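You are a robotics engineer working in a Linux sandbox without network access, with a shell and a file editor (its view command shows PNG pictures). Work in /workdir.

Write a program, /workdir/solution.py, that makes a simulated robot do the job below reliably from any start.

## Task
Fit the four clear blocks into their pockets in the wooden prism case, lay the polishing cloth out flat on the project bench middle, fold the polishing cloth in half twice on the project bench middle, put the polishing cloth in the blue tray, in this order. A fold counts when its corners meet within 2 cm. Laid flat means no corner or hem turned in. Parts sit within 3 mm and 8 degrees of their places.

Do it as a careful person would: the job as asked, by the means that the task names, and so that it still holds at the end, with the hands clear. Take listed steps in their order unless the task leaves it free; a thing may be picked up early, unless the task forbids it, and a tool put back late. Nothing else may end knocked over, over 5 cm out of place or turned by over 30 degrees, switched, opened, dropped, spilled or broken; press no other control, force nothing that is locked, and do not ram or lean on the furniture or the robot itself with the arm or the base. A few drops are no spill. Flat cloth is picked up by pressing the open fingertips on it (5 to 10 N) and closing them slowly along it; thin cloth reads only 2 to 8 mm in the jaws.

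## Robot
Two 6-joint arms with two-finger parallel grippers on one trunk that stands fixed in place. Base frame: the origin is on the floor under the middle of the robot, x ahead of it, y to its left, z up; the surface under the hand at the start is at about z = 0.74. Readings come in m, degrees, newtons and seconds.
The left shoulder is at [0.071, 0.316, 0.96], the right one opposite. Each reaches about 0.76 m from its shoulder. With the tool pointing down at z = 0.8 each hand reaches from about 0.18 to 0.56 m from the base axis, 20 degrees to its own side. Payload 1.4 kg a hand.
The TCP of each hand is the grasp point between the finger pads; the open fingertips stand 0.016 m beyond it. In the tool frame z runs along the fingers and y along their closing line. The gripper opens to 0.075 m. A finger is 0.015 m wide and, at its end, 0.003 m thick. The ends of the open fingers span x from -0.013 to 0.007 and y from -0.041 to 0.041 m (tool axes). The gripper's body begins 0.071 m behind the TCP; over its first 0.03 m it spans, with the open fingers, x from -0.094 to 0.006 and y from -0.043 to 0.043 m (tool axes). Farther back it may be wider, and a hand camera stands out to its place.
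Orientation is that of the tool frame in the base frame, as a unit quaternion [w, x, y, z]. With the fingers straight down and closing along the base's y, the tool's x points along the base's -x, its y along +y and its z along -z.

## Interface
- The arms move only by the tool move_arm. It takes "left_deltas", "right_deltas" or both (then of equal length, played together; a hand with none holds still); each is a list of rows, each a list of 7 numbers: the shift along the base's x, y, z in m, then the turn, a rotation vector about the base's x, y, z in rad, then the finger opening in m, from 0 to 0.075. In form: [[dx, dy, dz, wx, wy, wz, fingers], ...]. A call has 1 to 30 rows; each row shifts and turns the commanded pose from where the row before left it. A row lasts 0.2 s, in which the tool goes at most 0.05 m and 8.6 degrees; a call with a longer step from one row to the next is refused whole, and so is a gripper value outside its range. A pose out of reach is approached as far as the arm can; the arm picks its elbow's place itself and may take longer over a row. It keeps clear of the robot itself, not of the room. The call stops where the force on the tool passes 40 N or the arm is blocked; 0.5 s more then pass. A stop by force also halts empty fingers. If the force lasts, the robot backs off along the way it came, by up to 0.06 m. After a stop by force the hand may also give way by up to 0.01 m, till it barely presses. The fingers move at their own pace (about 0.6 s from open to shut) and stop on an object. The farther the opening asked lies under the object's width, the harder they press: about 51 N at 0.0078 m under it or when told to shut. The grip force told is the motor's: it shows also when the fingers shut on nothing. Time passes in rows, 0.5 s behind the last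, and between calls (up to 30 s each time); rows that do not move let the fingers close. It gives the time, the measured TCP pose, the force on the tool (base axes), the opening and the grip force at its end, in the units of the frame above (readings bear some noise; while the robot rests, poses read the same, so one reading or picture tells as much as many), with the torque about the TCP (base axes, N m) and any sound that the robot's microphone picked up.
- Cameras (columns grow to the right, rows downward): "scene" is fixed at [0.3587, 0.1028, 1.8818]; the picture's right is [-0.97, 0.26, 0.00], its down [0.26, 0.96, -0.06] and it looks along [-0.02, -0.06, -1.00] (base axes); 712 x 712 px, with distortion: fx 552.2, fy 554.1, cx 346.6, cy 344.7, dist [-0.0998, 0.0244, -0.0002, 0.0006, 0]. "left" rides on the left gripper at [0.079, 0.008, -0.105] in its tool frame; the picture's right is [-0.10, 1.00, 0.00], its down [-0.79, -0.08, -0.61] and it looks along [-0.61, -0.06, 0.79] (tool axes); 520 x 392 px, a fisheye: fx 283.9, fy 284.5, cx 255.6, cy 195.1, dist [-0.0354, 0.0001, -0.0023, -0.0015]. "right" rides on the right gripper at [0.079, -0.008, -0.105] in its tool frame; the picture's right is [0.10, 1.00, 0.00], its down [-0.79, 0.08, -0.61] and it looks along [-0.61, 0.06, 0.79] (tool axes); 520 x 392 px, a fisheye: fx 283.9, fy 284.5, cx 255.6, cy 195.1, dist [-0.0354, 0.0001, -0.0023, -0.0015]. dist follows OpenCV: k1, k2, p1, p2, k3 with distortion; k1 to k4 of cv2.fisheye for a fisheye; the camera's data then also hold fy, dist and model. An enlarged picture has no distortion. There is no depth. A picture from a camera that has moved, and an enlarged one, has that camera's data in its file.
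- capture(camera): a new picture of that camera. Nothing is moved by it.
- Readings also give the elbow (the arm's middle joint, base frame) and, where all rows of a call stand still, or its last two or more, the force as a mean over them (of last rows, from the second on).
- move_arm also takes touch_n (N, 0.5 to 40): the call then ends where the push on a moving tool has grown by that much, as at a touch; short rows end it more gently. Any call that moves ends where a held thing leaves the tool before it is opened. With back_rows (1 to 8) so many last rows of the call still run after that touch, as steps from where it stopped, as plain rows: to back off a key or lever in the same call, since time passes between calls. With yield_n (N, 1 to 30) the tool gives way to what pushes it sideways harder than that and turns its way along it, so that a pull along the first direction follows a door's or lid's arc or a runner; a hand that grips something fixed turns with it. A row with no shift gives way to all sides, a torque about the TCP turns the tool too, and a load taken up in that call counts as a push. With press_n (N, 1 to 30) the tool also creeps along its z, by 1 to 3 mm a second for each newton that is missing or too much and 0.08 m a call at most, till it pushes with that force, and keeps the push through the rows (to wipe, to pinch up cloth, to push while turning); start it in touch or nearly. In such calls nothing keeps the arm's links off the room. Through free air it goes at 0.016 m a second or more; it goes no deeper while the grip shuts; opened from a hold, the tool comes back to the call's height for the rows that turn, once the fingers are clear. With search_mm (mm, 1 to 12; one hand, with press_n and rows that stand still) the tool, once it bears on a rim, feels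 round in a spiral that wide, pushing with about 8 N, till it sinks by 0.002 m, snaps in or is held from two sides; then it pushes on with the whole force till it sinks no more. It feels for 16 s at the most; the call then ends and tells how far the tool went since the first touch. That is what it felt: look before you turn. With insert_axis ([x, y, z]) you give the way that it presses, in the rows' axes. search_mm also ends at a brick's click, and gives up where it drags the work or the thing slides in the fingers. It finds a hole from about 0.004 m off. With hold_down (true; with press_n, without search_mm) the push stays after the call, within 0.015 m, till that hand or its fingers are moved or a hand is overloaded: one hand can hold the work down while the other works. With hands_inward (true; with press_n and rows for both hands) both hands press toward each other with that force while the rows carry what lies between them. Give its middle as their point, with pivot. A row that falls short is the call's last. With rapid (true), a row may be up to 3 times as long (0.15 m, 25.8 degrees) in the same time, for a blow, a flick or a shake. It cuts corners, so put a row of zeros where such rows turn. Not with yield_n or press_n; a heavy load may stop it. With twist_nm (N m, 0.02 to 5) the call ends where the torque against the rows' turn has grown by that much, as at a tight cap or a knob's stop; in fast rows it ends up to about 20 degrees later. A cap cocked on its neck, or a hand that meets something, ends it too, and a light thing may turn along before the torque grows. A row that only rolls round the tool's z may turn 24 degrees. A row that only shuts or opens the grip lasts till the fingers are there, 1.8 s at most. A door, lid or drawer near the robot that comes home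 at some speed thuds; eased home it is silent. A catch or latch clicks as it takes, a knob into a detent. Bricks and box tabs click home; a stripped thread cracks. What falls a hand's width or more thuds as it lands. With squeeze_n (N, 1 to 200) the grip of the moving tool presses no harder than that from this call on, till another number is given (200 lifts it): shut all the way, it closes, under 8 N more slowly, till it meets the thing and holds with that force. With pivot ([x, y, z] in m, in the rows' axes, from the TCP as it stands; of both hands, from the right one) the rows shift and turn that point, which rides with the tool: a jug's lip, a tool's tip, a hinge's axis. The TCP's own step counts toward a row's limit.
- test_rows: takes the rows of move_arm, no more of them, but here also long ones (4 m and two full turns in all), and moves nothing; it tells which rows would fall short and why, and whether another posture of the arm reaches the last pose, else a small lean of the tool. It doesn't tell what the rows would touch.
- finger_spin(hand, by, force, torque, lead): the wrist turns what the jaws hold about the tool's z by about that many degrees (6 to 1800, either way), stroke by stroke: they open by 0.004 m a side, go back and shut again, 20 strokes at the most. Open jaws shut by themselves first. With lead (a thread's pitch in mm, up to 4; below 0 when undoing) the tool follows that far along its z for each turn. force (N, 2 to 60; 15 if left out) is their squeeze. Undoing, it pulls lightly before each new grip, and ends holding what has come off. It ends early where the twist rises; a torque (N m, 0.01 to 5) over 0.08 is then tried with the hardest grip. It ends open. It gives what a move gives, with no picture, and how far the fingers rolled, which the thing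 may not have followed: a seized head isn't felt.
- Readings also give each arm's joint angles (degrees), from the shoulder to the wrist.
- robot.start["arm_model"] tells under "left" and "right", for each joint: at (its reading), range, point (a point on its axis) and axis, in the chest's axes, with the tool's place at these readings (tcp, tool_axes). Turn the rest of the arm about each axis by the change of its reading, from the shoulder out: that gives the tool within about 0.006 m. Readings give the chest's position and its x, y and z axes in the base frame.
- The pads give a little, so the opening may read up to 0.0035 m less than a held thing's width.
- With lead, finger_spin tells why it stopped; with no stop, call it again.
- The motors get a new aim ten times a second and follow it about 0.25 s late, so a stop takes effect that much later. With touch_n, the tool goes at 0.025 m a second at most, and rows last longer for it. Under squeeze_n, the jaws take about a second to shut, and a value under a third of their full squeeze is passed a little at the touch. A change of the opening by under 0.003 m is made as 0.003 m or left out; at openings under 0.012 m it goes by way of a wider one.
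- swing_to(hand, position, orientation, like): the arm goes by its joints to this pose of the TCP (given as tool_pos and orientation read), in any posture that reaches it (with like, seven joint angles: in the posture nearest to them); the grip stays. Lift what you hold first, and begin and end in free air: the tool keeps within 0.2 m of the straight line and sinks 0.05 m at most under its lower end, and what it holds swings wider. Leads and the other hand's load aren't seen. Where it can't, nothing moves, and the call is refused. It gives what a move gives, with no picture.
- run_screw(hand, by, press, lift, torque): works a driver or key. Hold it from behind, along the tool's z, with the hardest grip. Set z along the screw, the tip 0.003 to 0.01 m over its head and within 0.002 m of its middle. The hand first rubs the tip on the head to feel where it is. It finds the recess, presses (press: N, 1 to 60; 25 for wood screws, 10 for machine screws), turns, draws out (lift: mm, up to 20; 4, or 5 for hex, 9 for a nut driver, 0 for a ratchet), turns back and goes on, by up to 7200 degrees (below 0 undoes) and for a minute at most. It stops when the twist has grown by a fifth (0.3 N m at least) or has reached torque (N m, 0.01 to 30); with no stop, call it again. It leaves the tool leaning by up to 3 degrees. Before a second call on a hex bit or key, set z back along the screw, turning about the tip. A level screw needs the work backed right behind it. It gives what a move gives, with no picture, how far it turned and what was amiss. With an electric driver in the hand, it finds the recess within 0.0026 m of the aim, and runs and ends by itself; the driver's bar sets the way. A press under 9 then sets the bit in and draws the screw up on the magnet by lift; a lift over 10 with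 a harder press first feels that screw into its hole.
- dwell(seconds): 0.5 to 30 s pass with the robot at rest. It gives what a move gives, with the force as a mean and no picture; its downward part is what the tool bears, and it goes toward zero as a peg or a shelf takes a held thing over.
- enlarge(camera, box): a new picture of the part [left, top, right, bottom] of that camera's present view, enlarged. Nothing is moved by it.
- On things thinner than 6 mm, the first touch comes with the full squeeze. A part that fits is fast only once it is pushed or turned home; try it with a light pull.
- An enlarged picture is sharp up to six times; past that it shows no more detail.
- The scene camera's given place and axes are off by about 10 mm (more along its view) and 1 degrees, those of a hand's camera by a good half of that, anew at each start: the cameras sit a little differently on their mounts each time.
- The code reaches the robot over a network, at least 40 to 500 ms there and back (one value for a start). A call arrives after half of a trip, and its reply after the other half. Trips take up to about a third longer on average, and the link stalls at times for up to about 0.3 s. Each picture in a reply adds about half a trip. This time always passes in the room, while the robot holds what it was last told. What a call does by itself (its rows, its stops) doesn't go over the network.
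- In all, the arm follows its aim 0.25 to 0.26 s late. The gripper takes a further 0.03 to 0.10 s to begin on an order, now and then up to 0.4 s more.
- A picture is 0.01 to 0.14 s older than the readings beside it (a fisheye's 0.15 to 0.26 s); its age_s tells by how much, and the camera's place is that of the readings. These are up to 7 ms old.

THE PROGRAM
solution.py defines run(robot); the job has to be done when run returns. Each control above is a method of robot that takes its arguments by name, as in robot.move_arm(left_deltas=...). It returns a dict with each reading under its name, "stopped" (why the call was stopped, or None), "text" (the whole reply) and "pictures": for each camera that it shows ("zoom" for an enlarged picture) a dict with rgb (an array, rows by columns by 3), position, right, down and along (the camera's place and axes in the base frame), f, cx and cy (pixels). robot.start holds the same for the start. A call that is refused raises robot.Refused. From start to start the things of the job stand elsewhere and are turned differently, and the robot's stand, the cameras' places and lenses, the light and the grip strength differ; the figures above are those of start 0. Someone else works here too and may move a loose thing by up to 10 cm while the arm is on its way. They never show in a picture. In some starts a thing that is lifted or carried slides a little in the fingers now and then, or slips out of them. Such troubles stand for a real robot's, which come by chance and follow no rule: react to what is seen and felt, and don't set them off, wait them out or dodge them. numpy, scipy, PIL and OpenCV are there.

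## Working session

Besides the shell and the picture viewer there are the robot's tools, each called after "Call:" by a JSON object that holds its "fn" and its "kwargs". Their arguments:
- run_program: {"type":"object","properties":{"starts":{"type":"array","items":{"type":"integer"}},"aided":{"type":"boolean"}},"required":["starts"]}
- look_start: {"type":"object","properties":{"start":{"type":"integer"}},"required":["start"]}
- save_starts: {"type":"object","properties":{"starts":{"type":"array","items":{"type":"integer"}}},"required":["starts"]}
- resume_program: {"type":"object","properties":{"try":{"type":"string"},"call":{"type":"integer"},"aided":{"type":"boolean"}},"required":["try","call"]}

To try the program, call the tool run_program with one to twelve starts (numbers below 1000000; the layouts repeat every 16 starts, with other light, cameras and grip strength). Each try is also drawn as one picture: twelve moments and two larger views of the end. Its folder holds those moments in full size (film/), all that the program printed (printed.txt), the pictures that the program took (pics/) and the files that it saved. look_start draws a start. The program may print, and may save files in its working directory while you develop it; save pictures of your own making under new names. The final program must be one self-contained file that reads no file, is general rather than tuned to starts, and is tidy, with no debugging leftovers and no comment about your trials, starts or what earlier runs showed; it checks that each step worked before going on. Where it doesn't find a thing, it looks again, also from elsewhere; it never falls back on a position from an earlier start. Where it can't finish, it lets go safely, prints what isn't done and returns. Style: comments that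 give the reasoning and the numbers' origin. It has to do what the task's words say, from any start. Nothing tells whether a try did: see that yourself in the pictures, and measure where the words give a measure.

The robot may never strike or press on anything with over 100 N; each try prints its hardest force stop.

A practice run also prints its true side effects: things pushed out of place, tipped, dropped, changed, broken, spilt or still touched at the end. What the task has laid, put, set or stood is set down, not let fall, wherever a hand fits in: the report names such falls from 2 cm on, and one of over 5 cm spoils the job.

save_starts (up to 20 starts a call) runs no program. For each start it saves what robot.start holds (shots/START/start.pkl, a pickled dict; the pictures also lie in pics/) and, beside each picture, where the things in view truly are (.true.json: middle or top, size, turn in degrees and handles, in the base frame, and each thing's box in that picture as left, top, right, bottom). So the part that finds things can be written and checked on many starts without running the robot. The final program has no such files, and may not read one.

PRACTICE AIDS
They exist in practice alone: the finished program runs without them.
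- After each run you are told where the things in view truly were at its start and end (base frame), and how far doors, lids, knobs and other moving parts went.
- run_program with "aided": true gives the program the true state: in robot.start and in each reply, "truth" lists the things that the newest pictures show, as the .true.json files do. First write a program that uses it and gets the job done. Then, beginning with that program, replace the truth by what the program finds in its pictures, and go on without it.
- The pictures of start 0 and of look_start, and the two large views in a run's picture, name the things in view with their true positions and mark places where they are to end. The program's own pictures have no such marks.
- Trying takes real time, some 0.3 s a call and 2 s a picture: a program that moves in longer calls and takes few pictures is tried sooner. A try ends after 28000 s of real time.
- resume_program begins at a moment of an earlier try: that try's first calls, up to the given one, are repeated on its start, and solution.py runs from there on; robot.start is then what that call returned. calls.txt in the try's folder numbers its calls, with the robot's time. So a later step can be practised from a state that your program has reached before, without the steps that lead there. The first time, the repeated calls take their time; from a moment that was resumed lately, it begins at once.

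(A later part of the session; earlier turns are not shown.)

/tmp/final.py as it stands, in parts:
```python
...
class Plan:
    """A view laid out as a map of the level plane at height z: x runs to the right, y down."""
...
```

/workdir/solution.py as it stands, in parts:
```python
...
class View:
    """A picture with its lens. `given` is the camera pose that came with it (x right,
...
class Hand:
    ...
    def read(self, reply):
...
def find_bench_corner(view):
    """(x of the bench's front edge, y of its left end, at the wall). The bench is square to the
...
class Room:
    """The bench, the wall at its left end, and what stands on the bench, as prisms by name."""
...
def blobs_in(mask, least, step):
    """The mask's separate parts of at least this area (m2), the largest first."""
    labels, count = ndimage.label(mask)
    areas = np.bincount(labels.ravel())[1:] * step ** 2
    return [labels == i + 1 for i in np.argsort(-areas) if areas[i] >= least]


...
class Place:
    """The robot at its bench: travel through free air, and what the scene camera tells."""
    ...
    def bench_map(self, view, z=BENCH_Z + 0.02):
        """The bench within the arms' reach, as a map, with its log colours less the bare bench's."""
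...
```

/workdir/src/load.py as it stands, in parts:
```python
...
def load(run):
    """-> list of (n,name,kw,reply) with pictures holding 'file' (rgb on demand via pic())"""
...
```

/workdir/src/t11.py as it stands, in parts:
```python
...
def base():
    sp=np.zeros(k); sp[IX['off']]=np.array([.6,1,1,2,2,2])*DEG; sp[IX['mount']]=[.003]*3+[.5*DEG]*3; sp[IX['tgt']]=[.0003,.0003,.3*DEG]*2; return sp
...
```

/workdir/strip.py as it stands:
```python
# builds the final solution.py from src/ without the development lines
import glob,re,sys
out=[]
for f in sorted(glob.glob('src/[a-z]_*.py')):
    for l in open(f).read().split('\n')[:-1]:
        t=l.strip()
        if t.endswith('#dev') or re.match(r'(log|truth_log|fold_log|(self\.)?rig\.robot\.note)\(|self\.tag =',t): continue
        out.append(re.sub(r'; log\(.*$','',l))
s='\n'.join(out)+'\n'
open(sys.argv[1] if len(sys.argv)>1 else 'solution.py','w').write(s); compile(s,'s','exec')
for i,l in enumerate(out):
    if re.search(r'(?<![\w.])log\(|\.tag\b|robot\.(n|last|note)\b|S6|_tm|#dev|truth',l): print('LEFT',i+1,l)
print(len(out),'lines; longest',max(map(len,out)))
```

View /workdir/runs/072_start76/film.png

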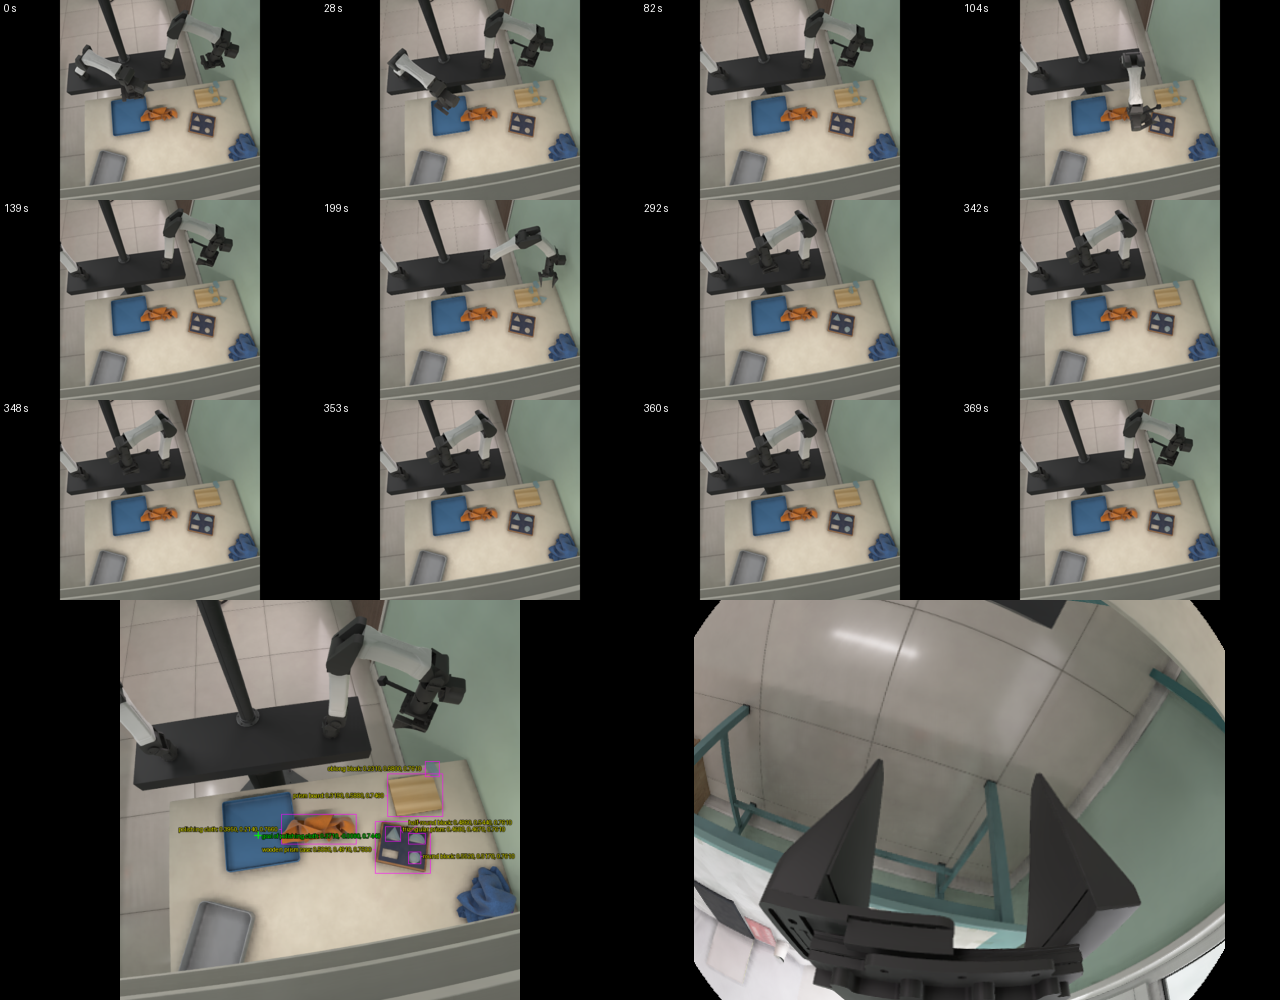

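```bash
cd /workdir && cat runs/072_start76/pics/186_scene.json | head -c 900; echo; cat > src/z94.py <<'E'
import json,sys,pickle
exec(open('/workdir/solution.py').read())
from PIL import Image
def picture(f):
    j=json.load(open(f+'.json')); j['rgb']=np.array(Image.open(f+'.png').convert('RGB')); return j
ims=[]
for n in ('085','186'):
    v=View(picture(f'/workdir/runs/072_start76/pics/{n}_scene'))
    place=Place.__new__(Place); front,left=find_bench_corner(v); place.room=Room(front,left); print(front,left)
    plan=place.bench_map(v); g=plan.logs[...,1]-plan.logs[...,0]; x,y=plan.xy.transpose(2,0,1)
    mask=(g>0.055)&(plan.logs[...,1]>-0.7)&plan.seen&(x>front+0.002)&(x<front+0.53)&(y<left-0.015)
    mask=ndimage.binary_opening(mask,iterations=3)
    print([(plan.xy[b].mean(0).round(3).tolist(),round(b.sum()*4e-6,5),round(float(g[b].mean()),3)) for b in blobs_in(mask,0.0002,0.002)])
    c=cv2.applyColorMap(np.clip((g+0.1)/0.35*255,0,255).astype(np.uint8),cv2.COLORMAP_JET)[...,::-1]
    ims.append(np.hstack([i.transpose(1,0,2)[::-1,::-1][:,:300].transpose(0,1,2) for i in (plan.rgb.astype(np.uint8),c,np.dstack([mask*255]*3).astype(np.uint8))]))
Image.fromarray(cv2.resize(np.vstack(ims),None,fx=1.5,fy=1.5)).save('/workdir/v/a.png')
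E
python3 src/z94.py
```

```text
{"position": [0.6417, 0.16, 1.8043], "right": [0.1554, 0.9878, 0.0], "down": [0.9236, -0.1453, -0.3548], "along": [-0.3505, 0.0552, -0.9349], "f": 529.8, "cx": 346.6, "cy": 344.7, "fy": 531.7, "dist": [-0.0998, 0.0244, -0.0002, 0.0006, 0], "model": "radial", "age_s": 0.028}
0.126 0.8570000000000009
[([0.362, 0.002], np.float64(0.05092), 0.456), ([0.17, 0.713], np.float64(0.02082), 0.15), ([0.346, 0.713], np.float64(0.00208), 0.137), ([0.254, 0.643], np.float64(0.00146), 0.117), ([0.339, 0.652], np.float64(0.00103), 0.109), ([0.634, 0.757], np.float64(0.00102), 0.248), ([0.631, -0.235], np.float64(0.00054), 0.059)]
0.126 0.8570000000000009
[([0.362, 0.002], np.float64(0.05123), 0.457), ([0.17, 0.714], np.float64(0.02069), 0.151), ([0.477, 0.557], np.float64(0.00174), 0.126), ([0.451, 0.476], np.float64(0.00164), 0.128), ([0.541, 0.531], np.float64(0.00155), 0.127), ([0.634, 0.758], np.float64(0.00102), 0.249), ([0.623, -0.233], np.float64(0.00032), 0.06)]
```

View /workdir/v/a.png

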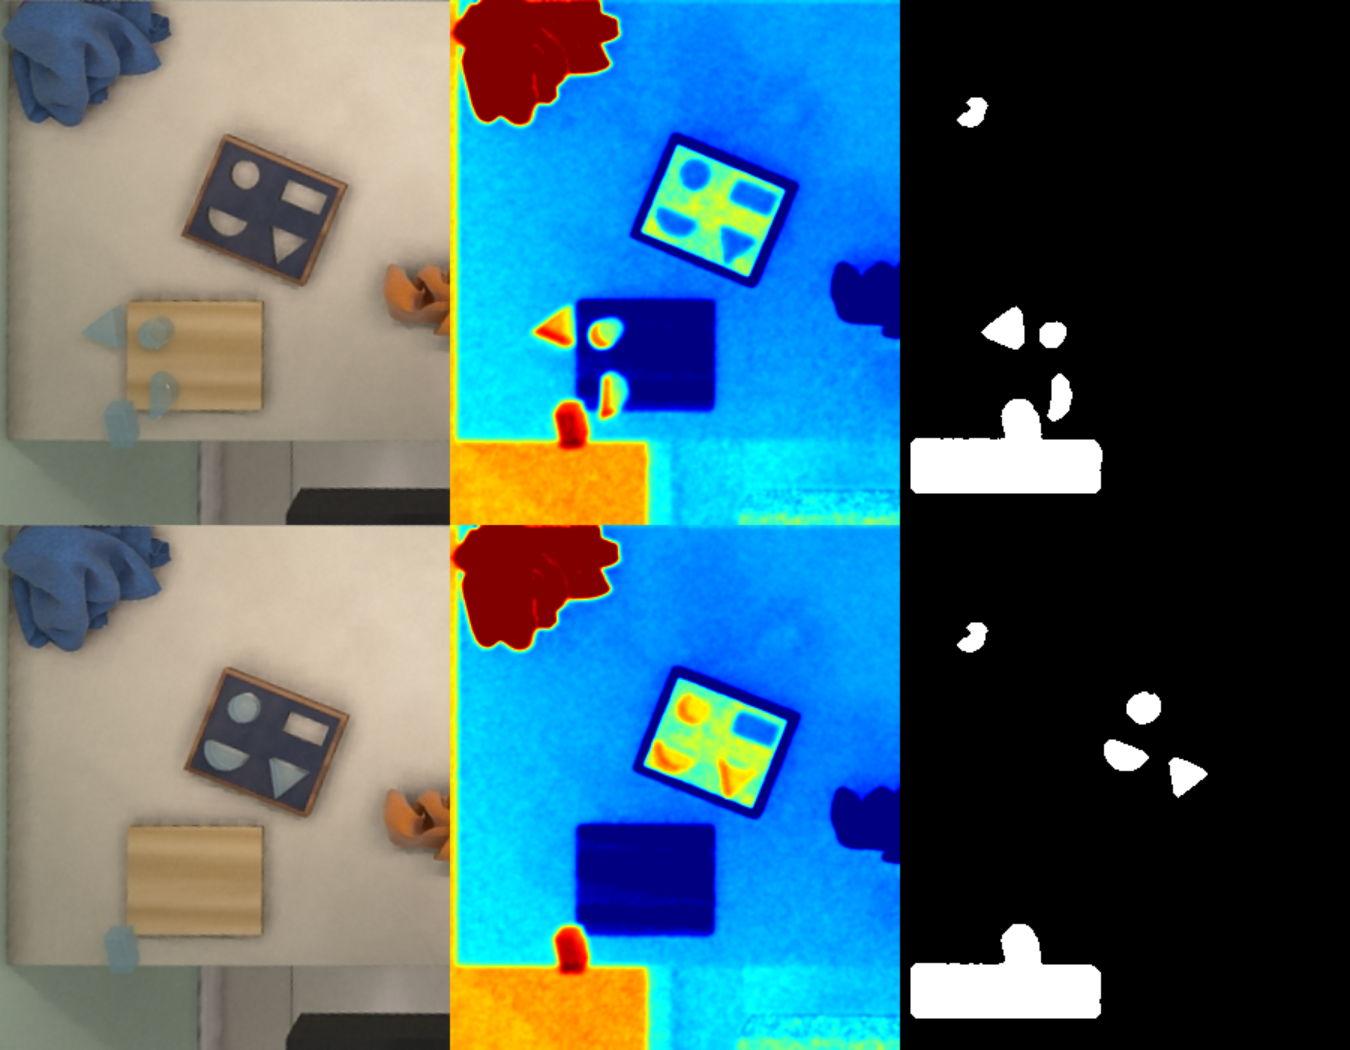

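```bash
cd /workdir && grep -n "def find_bench_corner" -A28 src/c_fit.py; cat > src/z95.py <<'E'
import json,sys,glob,os
exec(open('/workdir/solution.py').read())
from PIL import Image
def picture(f):
    j=json.load(open(f+'.json')); j['rgb']=np.array(Image.open(f+'.png').convert('RGB')); return j
FR={**dict.fromkeys((0,4,5,7,10,11),.25),**dict.fromkeys((2,12,13),.2),**dict.fromkeys((1,3,6,8,9,14,15),.15)}
F=[(int(d.split('/')[-1]),d+'/pics/000_scene') for d in glob.glob('/workdir/shots/*')]
for d in glob.glob('/workdir/runs/07[02]_start*')+glob.glob('/workdir/runs/069_start*'):
    fs=sorted(glob.glob(d+'/pics/*_scene.png')); F+=[(int(d.split('start')[-1]),f[:-4]) for f in (fs[0],fs[1],fs[3])]
VS=[(s,f,View(picture(f))) for s,f in sorted(F)]
def test(fn):
    R=np.array([fn(v) for s,f,v in VS]); e=R[:,0]-[FR[s%16] for s,f,v in VS]
    print(len(e),'median',np.median(e).round(3),'bad',[(s,f.split('/')[-1][:3],round(float(x),3)) for (s,f,v),x in zip(VS,e) if abs(x)>0.035],'max ok',np.abs(e[np.abs(e)<=0.035]).max().round(3)); return R
if __name__=='__main__': test(find_bench_corner)
E
time python3 src/z95.py
```

```text
277:def find_bench_corner(view):
278-    """(x of the bench's front edge, y of its left end, at the wall). The bench is square to the
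279-    robot, redder than the green wall, and lighter and warmer than the floor."""
280-    plan = Plan(view, (0.0, -0.1), (0.7, 1.1), 0.003)
281-    x, y = plan.xy[0, :, 0], plan.xy[:, 0, 1]
282-    red, green, blue = np.log(plan.rgb + 8).transpose(2, 0, 1)
283-    middle = plan.seen & (plan.xy[..., 0] > 0.3) & (plan.xy[..., 1] < 0.6)
284-
285-    def rise(cue, depth, strip, axis):
286-        """The cue's slope across a strip. Things on the bench are outvoted, or cut off at its own value."""
287-        cue = np.clip(cue - np.median(cue[middle]), -depth, 0)
288-        profile = np.percentile(np.compress(strip, np.where(plan.seen, cue, -depth), axis), 70, axis)
289-        return ndimage.gaussian_filter1d(profile, 2, order=1)
290-
291-    left = y[np.argmin(rise(red - green, 0.12, (x > 0.28) & (x < 0.6), 1) * (y > 0.55))]
292-    front = x[np.argmax(rise(3 * red - 2 * blue, 0.8, y < left - 0.02, 0) * (x > 0.1) * (x < 0.45))]
293-    return front, left
90 median 0.001 bad [(9, '000', -0.039), (10, '000', 0.041), (31, '000', 0.144), (72, '000', -0.036), (76, '000', -0.074), (76, '003', -0.074), (76, '049', -0.074)] max ok 0.028
real	0m7.297s
user	0m6.285s
sys	0m0.901s
```

```bash
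cd /workdir; grep -n "ROUNDS" src/*.py | grep -v "^src/z" ; sed -n 265,300p src/c_fit.py; cat src/z95.py
```

```text
src/l_clothjob.py:8:ROUNDS = 8          # how often the cloth is handled in all; a fresh start after a crooked fold may take 8
src/l_clothjob.py:35:        self.rounds = ROUNDS
        image, patches = np.where(warmth(plan.rgb) > 0.28, -0.06, np.clip(warmth(plan.rgb), -0.2, 0.02)), [(TRAY.outline, 0.0)]
    elif shape is BOARD:    # warmer than the bench, but not as warm as the cloth
        image, patches = np.clip(np.abs(warmth(plan.rgb) - 0.21), 0.03, 0.12), [(BOARD.outline, 0.0)]
    else:
        image, patches = np.log(plan.rgb[..., 0] + 20), shape.patches()
    eye, poses = view.T[:3, 3], []
    for _, middle, yaw, scale in plan.match(image, patches, yaws, scales):
        x, y, z = eye + (vec(*middle, plan.z) - eye) / scale
        poses.append(level_pose(x, y, z - 0.02, yaw))
    return poses


def find_bench_corner(view):
    """(x of the bench's front edge, y of its left end, at the wall). The bench is square to the
    robot, redder than the green wall, and lighter and warmer than the floor."""
    plan = Plan(view, (0.0, -0.1), (0.7, 1.1), 0.003)
    x, y = plan.xy[0, :, 0], plan.xy[:, 0, 1]
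    red, green, blue = np.log(plan.rgb + 8).transpose(2, 0, 1)
    middle = plan.seen & (plan.xy[..., 0] > 0.3) & (plan.xy[..., 1] < 0.6)

    def rise(cue, depth, strip, axis):
        """The cue's slope across a strip. Things on the bench are outvoted, or cut off at its own value."""
        cue = np.clip(cue - np.median(cue[middle]), -depth, 0)
        profile = np.percentile(np.compress(strip, np.where(plan.seen, cue, -depth), axis), 70, axis)
        return ndimage.gaussian_filter1d(profile, 2, order=1)

    left = y[np.argmin(rise(red - green, 0.12, (x > 0.28) & (x < 0.6), 1) * (y > 0.55))]
    front = x[np.argmax(rise(3 * red - 2 * blue, 0.8, y < left - 0.02, 0) * (x > 0.1) * (x < 0.45))]
    return front, left
import json,sys,glob,os
exec(open('/workdir/solution.py').read())
from PIL import Image
def picture(f):
    j=json.load(open(f+'.json')); j['rgb']=np.array(Image.open(f+'.png').convert('RGB')); return j
FR={**dict.fromkeys((0,4,5,7,10,11),.25),**dict.fromkeys((2,12,13),.2),**dict.fromkeys((1,3,6,8,9,14,15),.15)}
F=[(int(d.split('/')[-1]),d+'/pics/000_scene') for d in glob.glob('/workdir/shots/*')]
for d in glob.glob('/workdir/runs/07[02]_start*')+glob.glob('/workdir/runs/069_start*'):
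    fs=sorted(glob.glob(d+'/pics/*_scene.png')); F+=[(int(d.split('start')[-1]),f[:-4]) for f in (fs[0],fs[1],fs[3])]
VS=[(s,f,View(picture(f))) for s,f in sorted(F)]
def test(fn):
    R=np.array([fn(v) for s,f,v in VS]); e=R[:,0]-[FR[s%16] for s,f,v in VS]
    print(len(e),'median',np.median(e).round(3),'bad',[(s,f.split('/')[-1][:3],round(float(x),3)) for (s,f,v),x in zip(VS,e) if abs(x)>0.035],'max ok',np.abs(e[np.abs(e)<=0.035]).max().round(3)); return R
if __name__=='__main__': test(find_bench_corner)
```

```bash
cd /workdir; python3 src/z95.py
```

```text
90 median 0.001 bad [(9, '000', -0.039), (10, '000', 0.041), (31, '000', 0.144), (72, '000', -0.036), (76, '000', -0.074), (76, '003', -0.074), (76, '049', -0.074)] max ok 0.028
```

```bash
cd /workdir; cat > src/z96.py <<'E'
exec(open('/workdir/src/z95.py').read().replace("if __name__=='__main__': test(find_bench_corner)",""))
PL=[Plan(v,(0.0,-0.1),(0.7,1.1),0.003) for s,f,v in VS]
P={id(v):p for (s,f,v),p in zip(VS,PL)}
def make(cuef,depth,pct=70,lo=None):
    def fn(view):
        plan=P[id(view)]
        x, y = plan.xy[0, :, 0], plan.xy[:, 0, 1]
        red, green, blue = np.log(plan.rgb + 8).transpose(2, 0, 1)
        middle = plan.seen & (plan.xy[..., 0] > 0.3) & (plan.xy[..., 1] < 0.6)
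        def rise(cue, depth, strip, axis,pct=70):
            cue = np.clip(cue - np.median(cue[middle]), -depth, 0)
            profile = np.percentile(np.compress(strip, np.where(plan.seen, cue, -depth), axis), pct, axis)
            return ndimage.gaussian_filter1d(profile, 2, order=1)
        left = y[np.argmin(rise(red - green, 0.12, (x > 0.28) & (x < 0.6), 1) * (y > 0.55))]
        strip=(y < left - 0.02) if lo is None else (y<left-0.02)&(y>lo)
        front = x[np.argmax(rise(cuef(red,green,blue), depth, strip, 0,pct) * (x > 0.1) * (x < 0.45))]
        return front,left
    return fn
for name,c,ds in (('3r-2b',lambda r,g,b:3*r-2*b,(0.3,0.4,0.5,0.6,0.8)),('r-b',lambda r,g,b:r-b,(0.08,0.12,0.2)),('r',lambda r,g,b:r,(0.2,0.3,0.5)),('2r-b',lambda r,g,b:2*r-b,(0.3,0.45)),('5r-4b',lambda r,g,b:5*r-4*b,(0.5,0.7))):
    for d in ds:
        for pct in (70,):
            print(name,d,pct,end=' '); test(make(c,d,pct))
E
timeout 100 python3 src/z96.py
```

```text
3r-2b 0.3 70 90 median 0.144 bad [(0, '000', 0.161), (1, '000', 0.147), (2, '000', 0.175), (3, '000', 0.144), (4, '000', 0.155), (5, '000', 0.05), (6, '000', 0.153), (7, '000', 0.137), (8, '000', 0.153), (9, '000', 0.129), (10, '000', 0.041), (11, '000', 0.131), (12, '000', 0.16), (13, '000', 0.145), (14, '000', 0.174), (15, '000', 0.144), (16, '000', 0.17), (16, '003', 0.158), (16, '048', 0.158), (18, '000', 0.163), (18, '003', 0.163), (18, '049', 0.163), (24, '000', 0.156), (24, '003', 0.156), (24, '048', 0.156), (30, '000', 0.168), (30, '003', 0.165), (30, '050', 0.168), (31, '000', 0.144), (31, '003', 0.144), (31, '051', 0.144), (37, '000', 0.149), (42, '000', 0.14), (42, '003', 0.14), (42, '049', 0.14), (46, '000', 0.18), (46, '003', 0.171), (46, '049', 0.171), (49, '000', 0.168), (50, '000', 0.151), (51, '000',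 0.177), (52, '000', 0.134), (54, '000', 0.132), (56, '000', 0.15), (57, '000', 0.177), (58, '000', 0.161), (59, '000', 0.164), (60, '000', 0.151), (61, '000', 0.172), (62, '000', 0.162), (63, '000', 0.276), (65, '000', 0.15), (65, '003', 0.15), (65, '050', 0.15), (67, '000', 0.297), (67, '003', 0.138), (67, '050', 0.138), (71, '000', 0.047), (73, '000', 0.153), (73, '003', 0.153), (73, '048', 0.153), (76, '000', 0.136), (76, '003', 0.136), (76, '049', 0.136), (88, '000', 0.144), (104, '000', 0.144), (120, '000', 0.15)] max ok 0.029
3r-2b 0.4 70 90 median 0.017 bad [(1, '000', 0.147), (2, '000', 0.175), (3, '000', 0.144), (6, '000', 0.153), (8, '000', 0.153), (9, '000', 0.129), (10, '000', 0.041), (13, '000', 0.145), (14, '000', 0.174), (15, '000', 0.144), (24, '000', 0.156), (24, '003', 0.156), (24, '048', 0.156), (31, '000', 0.144), (31, '003', 0.144), (31, '051', 0.144), (46, '000', 0.162), (46, '003', 0.171), (46, '049', 0.171), (50, '000', 0.151), (54, '000', 0.132), (56, '000', 0.15), (57, '000', 0.177), (61, '000', 0.172), (63, '000', 0.27), (65, '000', 0.15), (65, '003', 0.15), (65, '050', 0.15), (67, '003', 0.138), (67, '050', 0.138), (73, '000', 0.153), (73, '003', 0.153), (73, '048', 0.153), (88, '000', 0.144), (104, '000', 0.144), (120, '000', 0.15)] max ok 0.025
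3r-2b 0.5 70 90 median 0.009 bad [(1, '000', 0.147), (3, '000', 0.144), (9, '000', 0.129), (10, '000', 0.041), (14, '000', 0.174), (24, '000', 0.156), (24, '003', 0.156), (24, '048', 0.156), (31, '000', 0.144), (31, '003', 0.144), (31, '051', 0.144), (57, '000', 0.177), (63, '000', 0.267), (73, '000', 0.153), (73, '003', 0.153), (88, '000', 0.144), (104, '000', 0.144), (120, '000', 0.15)] max ok 0.028
3r-2b 0.6 70 90 median 0.002 bad [(9, '000', -0.036), (10, '000', 0.041), (31, '000', 0.144), (73, '000', 0.153)] max ok 0.028
3r-2b 0.8 70 90 median 0.001 bad [(9, '000', -0.039), (10, '000', 0.041), (31, '000', 0.144), (72, '000', -0.036), (76, '000', -0.074), (76, '003', -0.074), (76, '049', -0.074)] max ok 0.028
r-b 0.08 70 90 median -0.001 bad [(9, '000', -0.036), (10, '000', 0.038)] max ok 0.027
r-b 0.12 70 90 median -0.002 bad [(8, '000', -0.036), (9, '000', -0.036), (10, '000', 0.038), (18, '000', -0.068), (54, '000', -0.048)] max ok 0.028
r-b 0.2 70 90 median -0.013 bad [(1, '000', -0.048), (4, '000', -0.121), (8, '000', -0.039), (9, '000', -0.036), (10, '000', 0.038), (13, '000', -0.083), (18, '000', -0.068), (34, '000', -0.077), (34, '003', -0.077), (34, '048', -0.077), (37, '000', -0.112), (37, '003', -0.109), (37, '049', -0.109), (42, '000', -0.136), (42, '003', -0.136), (42, '049', -0.136), (50, '000', -0.077), (53, '000', -0.142), (54, '000', -0.048), (65, '003', -0.048), (65, '050', -0.048), (68, '000', -0.115), (68, '003', -0.118), (68, '048', -0.118), (71, '003', -0.121), (71, '049', -0.121), (88, '000', -0.039)] max ok 0.033
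r 0.2 70 90 median 0.202 bad [(1, '000', 0.234), (2, '000', 0.214), (3, '000', 0.246), (6, '000', 0.252), (8, '000', 0.246), (9, '000', 0.213), (10, '000', 0.041), (12, '000', 0.208), (13, '000', 0.202), (14, '000', 0.264), (15, '000', 0.246), (18, '000', 0.202), (18, '003', 0.202), (18, '049', 0.199), (24, '000', 0.249), (24, '003', 0.249), (24, '048', 0.246), (30, '000', 0.252), (30, '003', 0.252), (30, '050', 0.252), (31, '000', 0.243), (31, '003', 0.246), (31, '051', 0.243), (34, '000', 0.187), (34, '003', 0.244), (34, '048', 0.244), (40, '003', -0.048), (40, '048', -0.048), (46, '000', 0.252), (46, '003', 0.252), (46, '049', 0.252), (49, '000', 0.252), (50, '000', 0.247), (51, '000', 0.216), (54, '000', 0.234), (56, '000', 0.24), (57, '000', 0.264), (61, '000', 0.226), (62, '000', 0.252), (63, '000', 0.279), (65, '000', 0.24), (65, '003', 0.24), (65, '050', 0.24), (67, '000', 0.294), (67, '003', 0.252), (67, '050', 0.252), (72, '000', -0.036), (73, '000', 0.237), (73, '003', 0.24), (73, '048', 0.24), (76, '049', 0.142), (88, '000', 0.207), (104, '000', 0.237), (120, '000', 0.24)] max ok 0.033
r 0.3 70 90 median 0.02 bad [(1, '000', 0.234), (3, '000', 0.186), (6, '000', 0.252), (8, '000', 0.246), (9, '000', 0.168), (10, '000', 0.041), (13, '000', 0.202), (14, '000', 0.264), (15, '000', 0.246), (24, '000', 0.204), (24, '003', 0.249), (24, '048', 0.246), (30, '000', 0.252), (30, '003', 0.252), (30, '050', 0.252), (31, '000', 0.177), (31, '003', 0.246), (31, '051', 0.243), (40, '003', -0.048), (40, '048', -0.048), (46, '000', 0.252), (46, '003', 0.252), (46, '049', 0.252), (49, '000', 0.252), (50, '000', 0.247), (51, '000', 0.216), (54, '000', 0.234), (57, '000', 0.225), (62, '000', 0.252), (63, '000', 0.276), (65, '000', 0.24), (65, '003', 0.24), (65, '050', 0.24), (67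, '000', 0.294), (67, '003', 0.252), (67, '050', 0.252), (72, '000', -0.039), (73, '000', 0.237), (73, '003', 0.204), (73, '048', 0.204), (88, '000', 0.204), (104, '000', 0.237), (120, '000', 0.198)] max ok 0.033
r 0.5 70 90 median -0.001 bad [(9, '000', -0.039), (10, '000', 0.041), (40, '003', -0.048), (40, '048', -0.048), (72, '000', -0.039), (76, '000', -0.074), (76, '003', -0.074), (76, '049', -0.074)] max ok 0.033
2r-b 0.3 70 90 median 0.145 bad [(1, '000', 0.153), (2, '000', 0.178), (3, '000', 0.132), (6, '000', 0.156), (8, '000', 0.156), (9, '000', 0.138), (10, '000', 0.041), (11, '000', 0.134), (12, '000', 0.163), (13, '000', 0.157), (14, '000', 0.18), (15, '000', 0.147), (18, '000', 0.163), (18, '003', 0.163), (18, '049', 0.163), (24, '000', 0.159), (24, '003', 0.159), (24, '048', 0.159), (30, '000', 0.171), (30, '003', 0.171), (30, '050', 0.171), (31, '000', 0.147), (31, '003', 0.144), (31, '051', 0.144), (34, '000', 0.148), (46, '000', 0.186), (46, '003', 0.18), (46, '049', 0.18), (49, '000', 0.171), (50, '000', 0.151), (51, '000', 0.273), (54, '000', 0.135), (56, '000', 0.153), (57, '000', 0.183), (58, '000', 0.05), (60, '000', 0.16), (61, '000', 0.175), (62, '000', 0.168), (63, '000', 0.279), (65, '000', 0.153), (65, '003', 0.15), (65, '050', 0.153), (67, '000', 0.297), (67, '003', 0.153), (67, '050', 0.153), (73, '000', 0.156), (73, '003', 0.156), (73, '048', 0.159), (76, '000', 0.145), (76, '003', 0.142), (76, '049', 0.145), (88, '000', 0.156), (104, '000', 0.153), (120, '000', 0.159)] max ok 0.03
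2r-b 0.45 70 90 median 0.01 bad [(1, '000', 0.153), (3, '000', 0.132), (6, '000', 0.156), (9, '000', 0.138), (10, '000', 0.041), (14, '000', 0.18), (15, '000', 0.147), (24, '000', 0.159), (24, '003', 0.159), (24, '048', 0.159), (31, '000', 0.144), (31, '003', 0.144), (31, '051', 0.144), (46, '000', 0.162), (46, '003', 0.18), (46, '049', 0.18), (54, '000', 0.135), (57, '000', 0.183), (63, '000', 0.279), (65, '000', 0.153), (65, '003', 0.15), (65, '050', 0.153), (73, '000', 0.156), (73, '003', 0.156), (73, '048', 0.159), (88, '000', 0.156), (104, '000', 0.153), (120, '000', 0.159)] max ok 0.03
5r-4b 0.5 70 90 median 0.01 bad [(1, '000', 0.144), (2, '000', 0.175), (3, '000', 0.129), (9, '000', 0.126), (10, '000', 0.041), (14, '000', 0.168), (24, '000', 0.15), (24, '003', 0.15), (24, '048', 0.15), (31, '000', 0.141), (31, '003', 0.141), (31, '051', 0.141), (37, '000', 0.146), (57, '000', 0.174), (59, '000', 0.161), (63, '000', 0.267), (73, '000', 0.147), (104, '000', 0.141), (120, '000', 0.141)] max ok 0.031
5r-4b 0.7 70 90 median 0.002 bad [(9, '000', -0.036), (10, '000', 0.041), (31, '000', 0.141), (73, '000', 0.147)] max ok 0.028
```

```bash
cd /workdir; python3 - <<'E'
src=open('src/z96.py').read().split("for name,c,ds")[0]
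exec(src)
for d in (0.04,0.05,0.06,0.07,0.08,0.09,0.10):
    print(d,end=' '); test(make(lambda r,g,b:r-b,d))
E
grep -n "find_bench_corner" solution.py; grep -n "front" solution.py | head -30
```

```text
0.04 90 median 0.005 bad [(0, '000', 0.05), (10, '000', 0.041), (16, '000', 0.044), (16, '003', 0.044), (16, '048', 0.044), (26, '000', 0.059), (59, '000', 0.098)] max ok 0.033
0.05 90 median 0.003 bad [(10, '000', 0.041), (16, '000', 0.044)] max ok 0.033
0.06 90 median 0.002 bad [(9, '000', -0.036), (10, '000', 0.038)] max ok 0.028
0.07 90 median 0.0 bad [(9, '000', -0.036), (10, '000', 0.038)] max ok 0.028
0.08 90 median -0.001 bad [(9, '000', -0.036), (10, '000', 0.038)] max ok 0.027
0.09 90 median -0.001 bad [(9, '000', -0.036), (10, '000', 0.038)] max ok 0.028
0.1 90 median -0.002 bad [(8, '000', -0.036), (9, '000', -0.036), (10, '000', 0.038)] max ok 0.028
784:def find_bench_corner(view):
1271:        front, left = find_bench_corner(rig.scene)
1365:            self.room.front, self.room.left = find_bench_corner(rig.look())
785:    """(x of the bench's front edge, y of its left end, at the wall). The bench is square to the
799:    front = x[np.argmax(rise(3 * red - 2 * blue, 0.8, y < left - 0.02, 0) * (x > 0.1) * (x < 0.45))]
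800:    return front, left
895:    def __init__(self, front, left):
896:        self.front, self.left = front, left
901:        shelf = np.maximum(self.front + 0.48 - points[:, 0], BENCH_Z + 0.51 - points[:, 2]).min()
1189:        for x, y in itertools.product(np.arange(room.front + 0.06, room.front + 0.42, 0.02), np.arange(0.15, room.left - 0.1, 0.02)):
1271:        front, left = find_bench_corner(rig.scene)
1272:        self.room = Room(front, left - 0.04)        # before calibration the wall may be 4 cm nearer
1302:        plan = Plan(view, (room.front - 0.04, room.left - 1.2), (room.front + 0.66, room.left), 0.002, z)
1305:        colours = logs[plan.seen & (plan.xy[..., 0] > room.front + 0.03)]
1316:        roughs = search_for(view, shape, (room.front - 0.08, room.left - 1.25), (room.front + 0.66, room.left + 0.04), yaws)
1365:            self.room.front, self.room.left = find_bench_corner(rig.look())
1381:        x, y = (plan.xy - (self.room.front, self.room.left)).transpose(2, 0, 1)
1454:                & (x > self.room.front + 0.002) & (x < self.room.front + 0.53) & (y < self.room.left - 0.015))
2241:        x, middle = max(0.26, room.front + 0.025) + SIDE / 2, room.left - 0.59
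2336:        last = self.lane[0] + SIDE / 2 - 0.005 if way > 0 else max(0.266, self.room.front + 0.04)
2430:        want = vec(self.room.front + 0.24, self.room.left - 0.59, BENCH_Z) - middle
2525:        to = vec(max(0.43, self.room.front + 0.19), y, BENCH_Z)
```

```bash
cd /workdir; python3 - <<'E'
p='src/c_fit.py'; s=open(p).read()
s=s.replace("rise(3 * red - 2 * blue, 0.8, y < left - 0.02, 0)","rise(red - blue, 0.075, y < left - 0.02, 0)")
s=s.replace("""    robot, redder than the green wall, and lighter and warmer than the floor.\"\"\"""","""    robot, redder than the green wall, and warmer than the floor and the robot's base. Only hues are
    compared, since shadows and the dark base make stronger edges in brightness than the bench does.\"\"\"""")
open(p,'w').write(s)
p='src/l_clothjob.py'; s=open(p).read()
s=s.replace("ROUNDS = 8          #","ROUNDS = 80         #")
open(p,'w').write(s)
E
python3 strip.py && python3 -m py_compile solution.py && python3 src/names.py solution.py; diff bak/run072_solution.py solution.py; python3 src/z95.py; cat src/z94.py; sed -n 1262,1400p solution.py
```

```text
2623 lines; longest 156
unused globals ['run', 'top_of']
methods never used []
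attrs stored never read []
attrs read never defined ['FLOOR', 'FOAM', 'FRAME', 'POCKETS']
786c786,787
<     robot, redder than the green wall, and lighter and warmer than the floor."""
---
>     robot, redder than the green wall, and warmer than the floor and the robot's base. Only hues are
>     compared, since shadows and the dark base make stronger edges in brightness than the bench does."""
799c800
<     front = x[np.argmax(rise(3 * red - 2 * blue, 0.8, y < left - 0.02, 0) * (x > 0.1) * (x < 0.45))]
---
>     front = x[np.argmax(rise(red - blue, 0.075, y < left - 0.02, 0) * (x > 0.1) * (x < 0.45))]
2160c2161
< ROUNDS = 8          # how often the cloth is handled in all; a fresh start after a crooked fold may take 8
---
> ROUNDS = 80         # how often the cloth is handled in all; a fresh start after a crooked fold may take 8
90 median 0.0 bad [(9, '000', -0.036), (10, '000', 0.038)] max ok 0.028
import json,sys,pickle
exec(open('/workdir/solution.py').read())
from PIL import Image
def picture(f):
    j=json.load(open(f+'.json')); j['rgb']=np.array(Image.open(f+'.png').convert('RGB')); return j
ims=[]
for n in ('085','186'):
    v=View(picture(f'/workdir/runs/072_start76/pics/{n}_scene'))
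    place=Place.__new__(Place); front,left=find_bench_corner(v); place.room=Room(front,left); print(front,left)
    plan=place.bench_map(v); g=plan.logs[...,1]-plan.logs[...,0]; x,y=plan.xy.transpose(2,0,1)
    mask=(g>0.055)&(plan.logs[...,1]>-0.7)&plan.seen&(x>front+0.002)&(x<front+0.53)&(y<left-0.015)
    mask=ndimage.binary_opening(mask,iterations=3)
    print([(plan.xy[b].mean(0).round(3).tolist(),round(b.sum()*4e-6,5),round(float(g[b].mean()),3)) for b in blobs_in(mask,0.0002,0.002)])
    c=cv2.applyColorMap(np.clip((g+0.1)/0.35*255,0,255).astype(np.uint8),cv2.COLORMAP_JET)[...,::-1]
    ims.append(np.hstack([i.transpose(1,0,2)[::-1,::-1][:,:300].transpose(0,1,2) for i in (plan.rgb.astype(np.uint8),c,np.dstack([mask*255]*3).astype(np.uint8))]))
Image.fromarray(cv2.resize(np.vstack(ims),None,fx=1.5,fy=1.5)).save('/workdir/v/a.png')
    """The anticlockwise convex outline of level points, without its finest corners."""
    hull = cv2.convexHull(np.asarray(points[:, :2], np.float32))
    return cv2.approxPolyDP(hull, 0.002, True)[:, 0].astype(float)


class Place:
    """The robot at its bench: travel through free air, and what the scene camera tells."""

    def __init__(self, rig):
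        self.rig = rig
        front, left = find_bench_corner(rig.scene)
        self.room = Room(front, left - 0.04)        # before calibration the wall may be 4 cm nearer

    def travel(self, hand, T, grip=None):
        """Takes a hand to T through free air; says whether it got there."""
        way = free_way(self.room, hand, hand.aim, T)
        return self.rig.play({hand: way}, None if grip is None else {hand: grip}) is None

    def park(self, board_in_view=False):
        """Takes both hands to their resting poses, the right one first if the left is to turn inward."""
        goals = {hand: resting_pose(hand, board_in_view and hand is self.rig.left) for hand in self.rig.hands[::-1]}
        for attempt in range(3):
            ways = {hand: free_way(self.room, hand, hand.aim, T) for hand, T in goals.items()
                    if np.linalg.norm(gap(hand.aim, T)[:3]) > 0.03}
            if attempt or board_in_view:
                for hand, way in ways.items():
                    self.rig.play({hand: way})
            elif ways:
                self.rig.play(ways)

    def let_go_safely(self):
        """Sets down whatever a hand still holds, and opens it."""
        for hand in self.rig.hands:
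            if hand.squeeze > 5 and hand.opening > 0.0007:
                self.rig.move(hand, raised(hand.aim, BENCH_Z + TIP + 0.004 - hand.aim[2, 3]), touch_n=6)
                self.rig.set_grip(hand, hand.opening + 0.015, rows=3)
                self.rig.move(hand, raised(hand.aim, 0.07))

    def bench_map(self, view, z=BENCH_Z + 0.02):
        """The bench within the arms' reach, as a map, with its log colours less the bare bench's."""
        room = self.room
        plan = Plan(view, (room.front - 0.04, room.left - 1.2), (room.front + 0.66, room.left), 0.002, z)
        logs = np.log(cv2.GaussianBlur(plan.rgb, (0, 0), 1) + 8)
        # Shelves may hide half of the bench; they, and all that lies on it, are darker in some colour.
        colours = logs[plan.seen & (plan.xy[..., 0] > room.front + 0.03)]
        plan.bare = np.median(colours[colours.min(1) > np.percentile(colours.min(1), 80) - 0.5], 0)
        plan.logs = logs - plan.bare
        return plan

    def find(self, shape, view=None):
        """The case, tray or board by the scene camera: its pose and an enlarged view, or None."""
        view, room = view or self.rig.look(), self.room
        yaws = np.arange(0, {CASE: 360, TRAY: 90, BOARD: 180}[shape], 6) * DEG
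        if shape is CASE and CASE.filled:       # with pockets filled it looks much the same either way round
            yaws = yaw_of(self.pose_of(CASE)) + np.arange(-60, 61, 6) * DEG
        roughs = search_for(view, shape, (room.front - 0.08, room.left - 1.25), (room.front + 0.66, room.left + 0.04), yaws)
        T = max((fit_shape(shape, rough, [view], (0.01, 0.006, 0.004), LEVEL) for rough in roughs[:3]), key=lambda fit: fit[1])[0]
        zoom = self.rig.look(None, ball(T[:3, 3], shape.radius + 0.025))
        T, share = sight(zoom, shape, T, 0.02)
        return (T, zoom) if share > 0.4 else None

    def enter(self, shape, T):
        """Notes where the case, tray or board stands."""
        T = level_pose(*T[:2, 3], BENCH_Z, yaw_of(T))
        self.room.things[THING_NAMES[shape]] = (CASE.box if shape is CASE else shape, T)
        return T

    def pose_of(self, shape):
        return self.room.things[THING_NAMES[shape]][1]

    def study(self, shape, visits):
        """Sightings of a thing for the calibration; `visits` lists (hand, how many views, from how far).
        They are taken again if the thing was moved meanwhile."""
        found = self.find(shape) or self.find(shape)
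        for _ in range(3):
            if not found:
                break
            T, view = found
            sightings = [(None, view, shape, inverse(view.T) @ T)]
            T = self.enter(shape, T)
            for hand, count, distances in visits:
                poses = viewpoints_round(self.room, hand, T[:3, 3], distances)
                for outlook in spread_out(hand, poses, count) if poses else []:
                    self.travel(hand, outlook)
                    view = self.rig.look(hand)
                    seen, share = sight(view, shape, T, 0.06)
                    if share > 0.6:
                        sightings.append((hand, view, shape, inverse(view.T) @ seen))
                self.park()
            found = self.find(shape)
            if found and np.linalg.norm((found[0] - T)[:2, 3]) < 0.003:
                return sightings
        raise Trouble(f"the {THING_NAMES[shape]} can't be made out")

    def get_ready(self):
        rig, sightings = self.rig, []
        self.park()
        for shape, visits in ((TRAY, [(rig.right, 6, (0.3, 0.38)), (rig.left, 3, (0.32, 0.42))]),
                              (CASE, [(rig.left, 7, (0.24, 0.3))])):
            sightings += self.study(shape, visits)
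            things = {shape: self.pose_of(shape) for _, _, shape, _ in sightings}
            calibrate(rig, things, sightings)
            for thing, T in things.items():
                self.enter(thing, T)
            self.room.front, self.room.left = find_bench_corner(rig.look())

    def survey(self):
        """With the arms out of the way, notes all that stands on the bench. Gives the bench's map."""
        self.park(board_in_view=True)
        view, things = self.rig.look(), self.room.things
        for shape, name in THING_NAMES.items():
            if name in things and fit_shape(shape, things[name][1], [view], (0.003,), LEVEL * 1e-4)[1] > 0.55:
                continue        # it is where it was
            found = self.find(shape, view)
            if found:
                self.enter(shape, found[0])
        plan = self.bench_map(view)
        red, green, blue = plan.logs.transpose(2, 0, 1)
        plan.taken = plan.covered(apply(self.pose_of(TRAY), at_height(widened(TRAY.outline, 0.006), 0)))
        case = plan.covered(apply(self.pose_of(CASE), at_height(widened(CASE.box.outline, 0.006), 0)))
        x, y = (plan.xy - (self.room.front, self.room.left)).transpose(2, 0, 1)
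        grey = ndimage.binary_closing(red < -0.32, iterations=3)
        # The cloth is far redder than the bench, and the shirt beside the wall far bluer.
        # The grey tub stands in the far right corner, and goes on where the shelves hide it.
        for name, mask, height, onward in (("cloth", red - green > CLOTH_RED, 0.075, 0), ("shirt", blue - red > 0.55, 0.09, 0),
                                           ("tub", grey & (abs(x - 0.41) < 0.08) & (abs(y + 0.97) < 0.17), 0.13, 0.15)):
            things.pop(name, None)
            for blob in blobs_in(ndimage.binary_opening(mask & ~plan.taken & ~case, iterations=2), 0.001, plan.step)[:1]:
                outline = hull_of(np.r_[plan.xy[blob], plan.xy[blob] + (onward, 0)])
                things[name] = Prism(outline - outline.mean(0), 0, height), level_pose(*outline.mean(0), BENCH_Z, 0)
                plan.taken |= ndimage.binary_dilation(plan.covered(outline), iterations=5)
        return plan


# ---------------------------------------------------------------------------
# Fitting the blocks into the case
# ---------------------------------------------------------------------------

def at_rest(name, T, views):
```

```bash
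cd /workdir; python3 src/z94.py; grep -n -i "oblong\|block" runs/072_start76/*.txt | head -12; sed -n 1440,1475p solution.py
```

```text
0.189 0.8570000000000009
[([0.362, 0.002], np.float64(0.05086), 0.456), ([0.674, 0.769], np.float64(0.0049), 0.291), ([0.219, 0.694], np.float64(0.00288), 0.181), ([0.346, 0.713], np.float64(0.00211), 0.136), ([0.667, -0.249], np.float64(0.00174), 0.06), ([0.254, 0.643], np.float64(0.00145), 0.118), ([0.698, 0.712], np.float64(0.00105), 0.279), ([0.339, 0.652], np.float64(0.00104), 0.108), ([0.702, 0.662], np.float64(0.00101), 0.287)]
0.189 0.8570000000000009
[([0.362, 0.002], np.float64(0.05113), 0.457), ([0.674, 0.77], np.float64(0.00493), 0.294), ([0.219, 0.695], np.float64(0.00287), 0.183), ([0.477, 0.557], np.float64(0.00178), 0.126), ([0.451, 0.476], np.float64(0.00161), 0.129), ([0.541, 0.531], np.float64(0.00154), 0.127), ([0.698, 0.712], np.float64(0.00105), 0.281), ([0.689, -0.257], np.float64(0.00104), 0.061), ([0.702, 0.662], np.float64(0.001), 0.288), ([0.624, -0.233], np.float64(0.00037), 0.06), ([0.684, -0.138], np.float64(0.00024), 0.058), ([0.71, -0.089], np.float64(0.00022), 0.058)]
runs/072_start76/printed.txt:1:Stopped, as these blocks aren't in their pockets: oblong. Not done: fit the blocks into the case; lay out the cloth and fold it twice; put the cloth in the tray.
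        if T is not None:
            self.loose[name], self.room.things[name] = T, (BLOCKS[name], T)

    def note_seated(self, *names):
        """Notes these blocks as seated, and all seated ones as lying where the case is now."""
        CASE.filled.update(names)
        for name in CASE.filled:
            self.loose.pop(name, None)
            self.room.things[name] = BLOCKS[name], self.pocket(name)

    def spots(self, plan):
        """Where loose blocks seem to lie: small patches that are greener than the bench, and not dark."""
        red, green, _ = plan.logs.transpose(2, 0, 1)
        x, y = plan.xy.transpose(2, 0, 1)
        mask = ((green - red > 0.055) & (green > -0.7) & plan.seen & ~plan.taken
                & (x > self.room.front + 0.002) & (x < self.room.front + 0.53) & (y < self.room.left - 0.015))
        for name in CASE.filled:
            mask &= ~plan.covered(apply(self.pocket(name), at_height(widened(OUTLINES[name], 0.005), 0)))
        spots = []
        for blob in blobs_in(ndimage.binary_opening(mask, iterations=3), 0.00035, plan.step):
            points = plan.xy[blob].astype(np.float32)
            count = int(len(points) * plan.step ** 2 / 0.0029) + 1       # blocks that touch show as one patch
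            if count <= 3:
                spots += list(cv2.kmeans(points, count, None, (cv2.TERM_CRITERIA_MAX_ITER, 20, 0), 3, cv2.KMEANS_PP_CENTERS)[2])
        spots = [(np.linalg.norm(spot - self.hand.shoulder[:2]), vec(*spot, plan.z)) for spot in spots]
        return [spot for reach, spot in sorted(spots, key=lambda item: item[0]) if reach < 0.72]

    def close_views(self, spot, radius, distance):
        """Enlarged views of a spot from two sides."""
        poses = (viewpoints_round(self.room, self.hand, spot, (distance,))
                 or viewpoints_round(self.room, self.hand, spot, (distance + 0.08, distance + 0.16)))
        views = []
        for T in spread_out(self.hand, poses, 2) if poses else []:
            self.place.travel(self.hand, T, OPEN)
            views.append(self.rig.look(self.hand, ball(spot, radius)))
        return views
```

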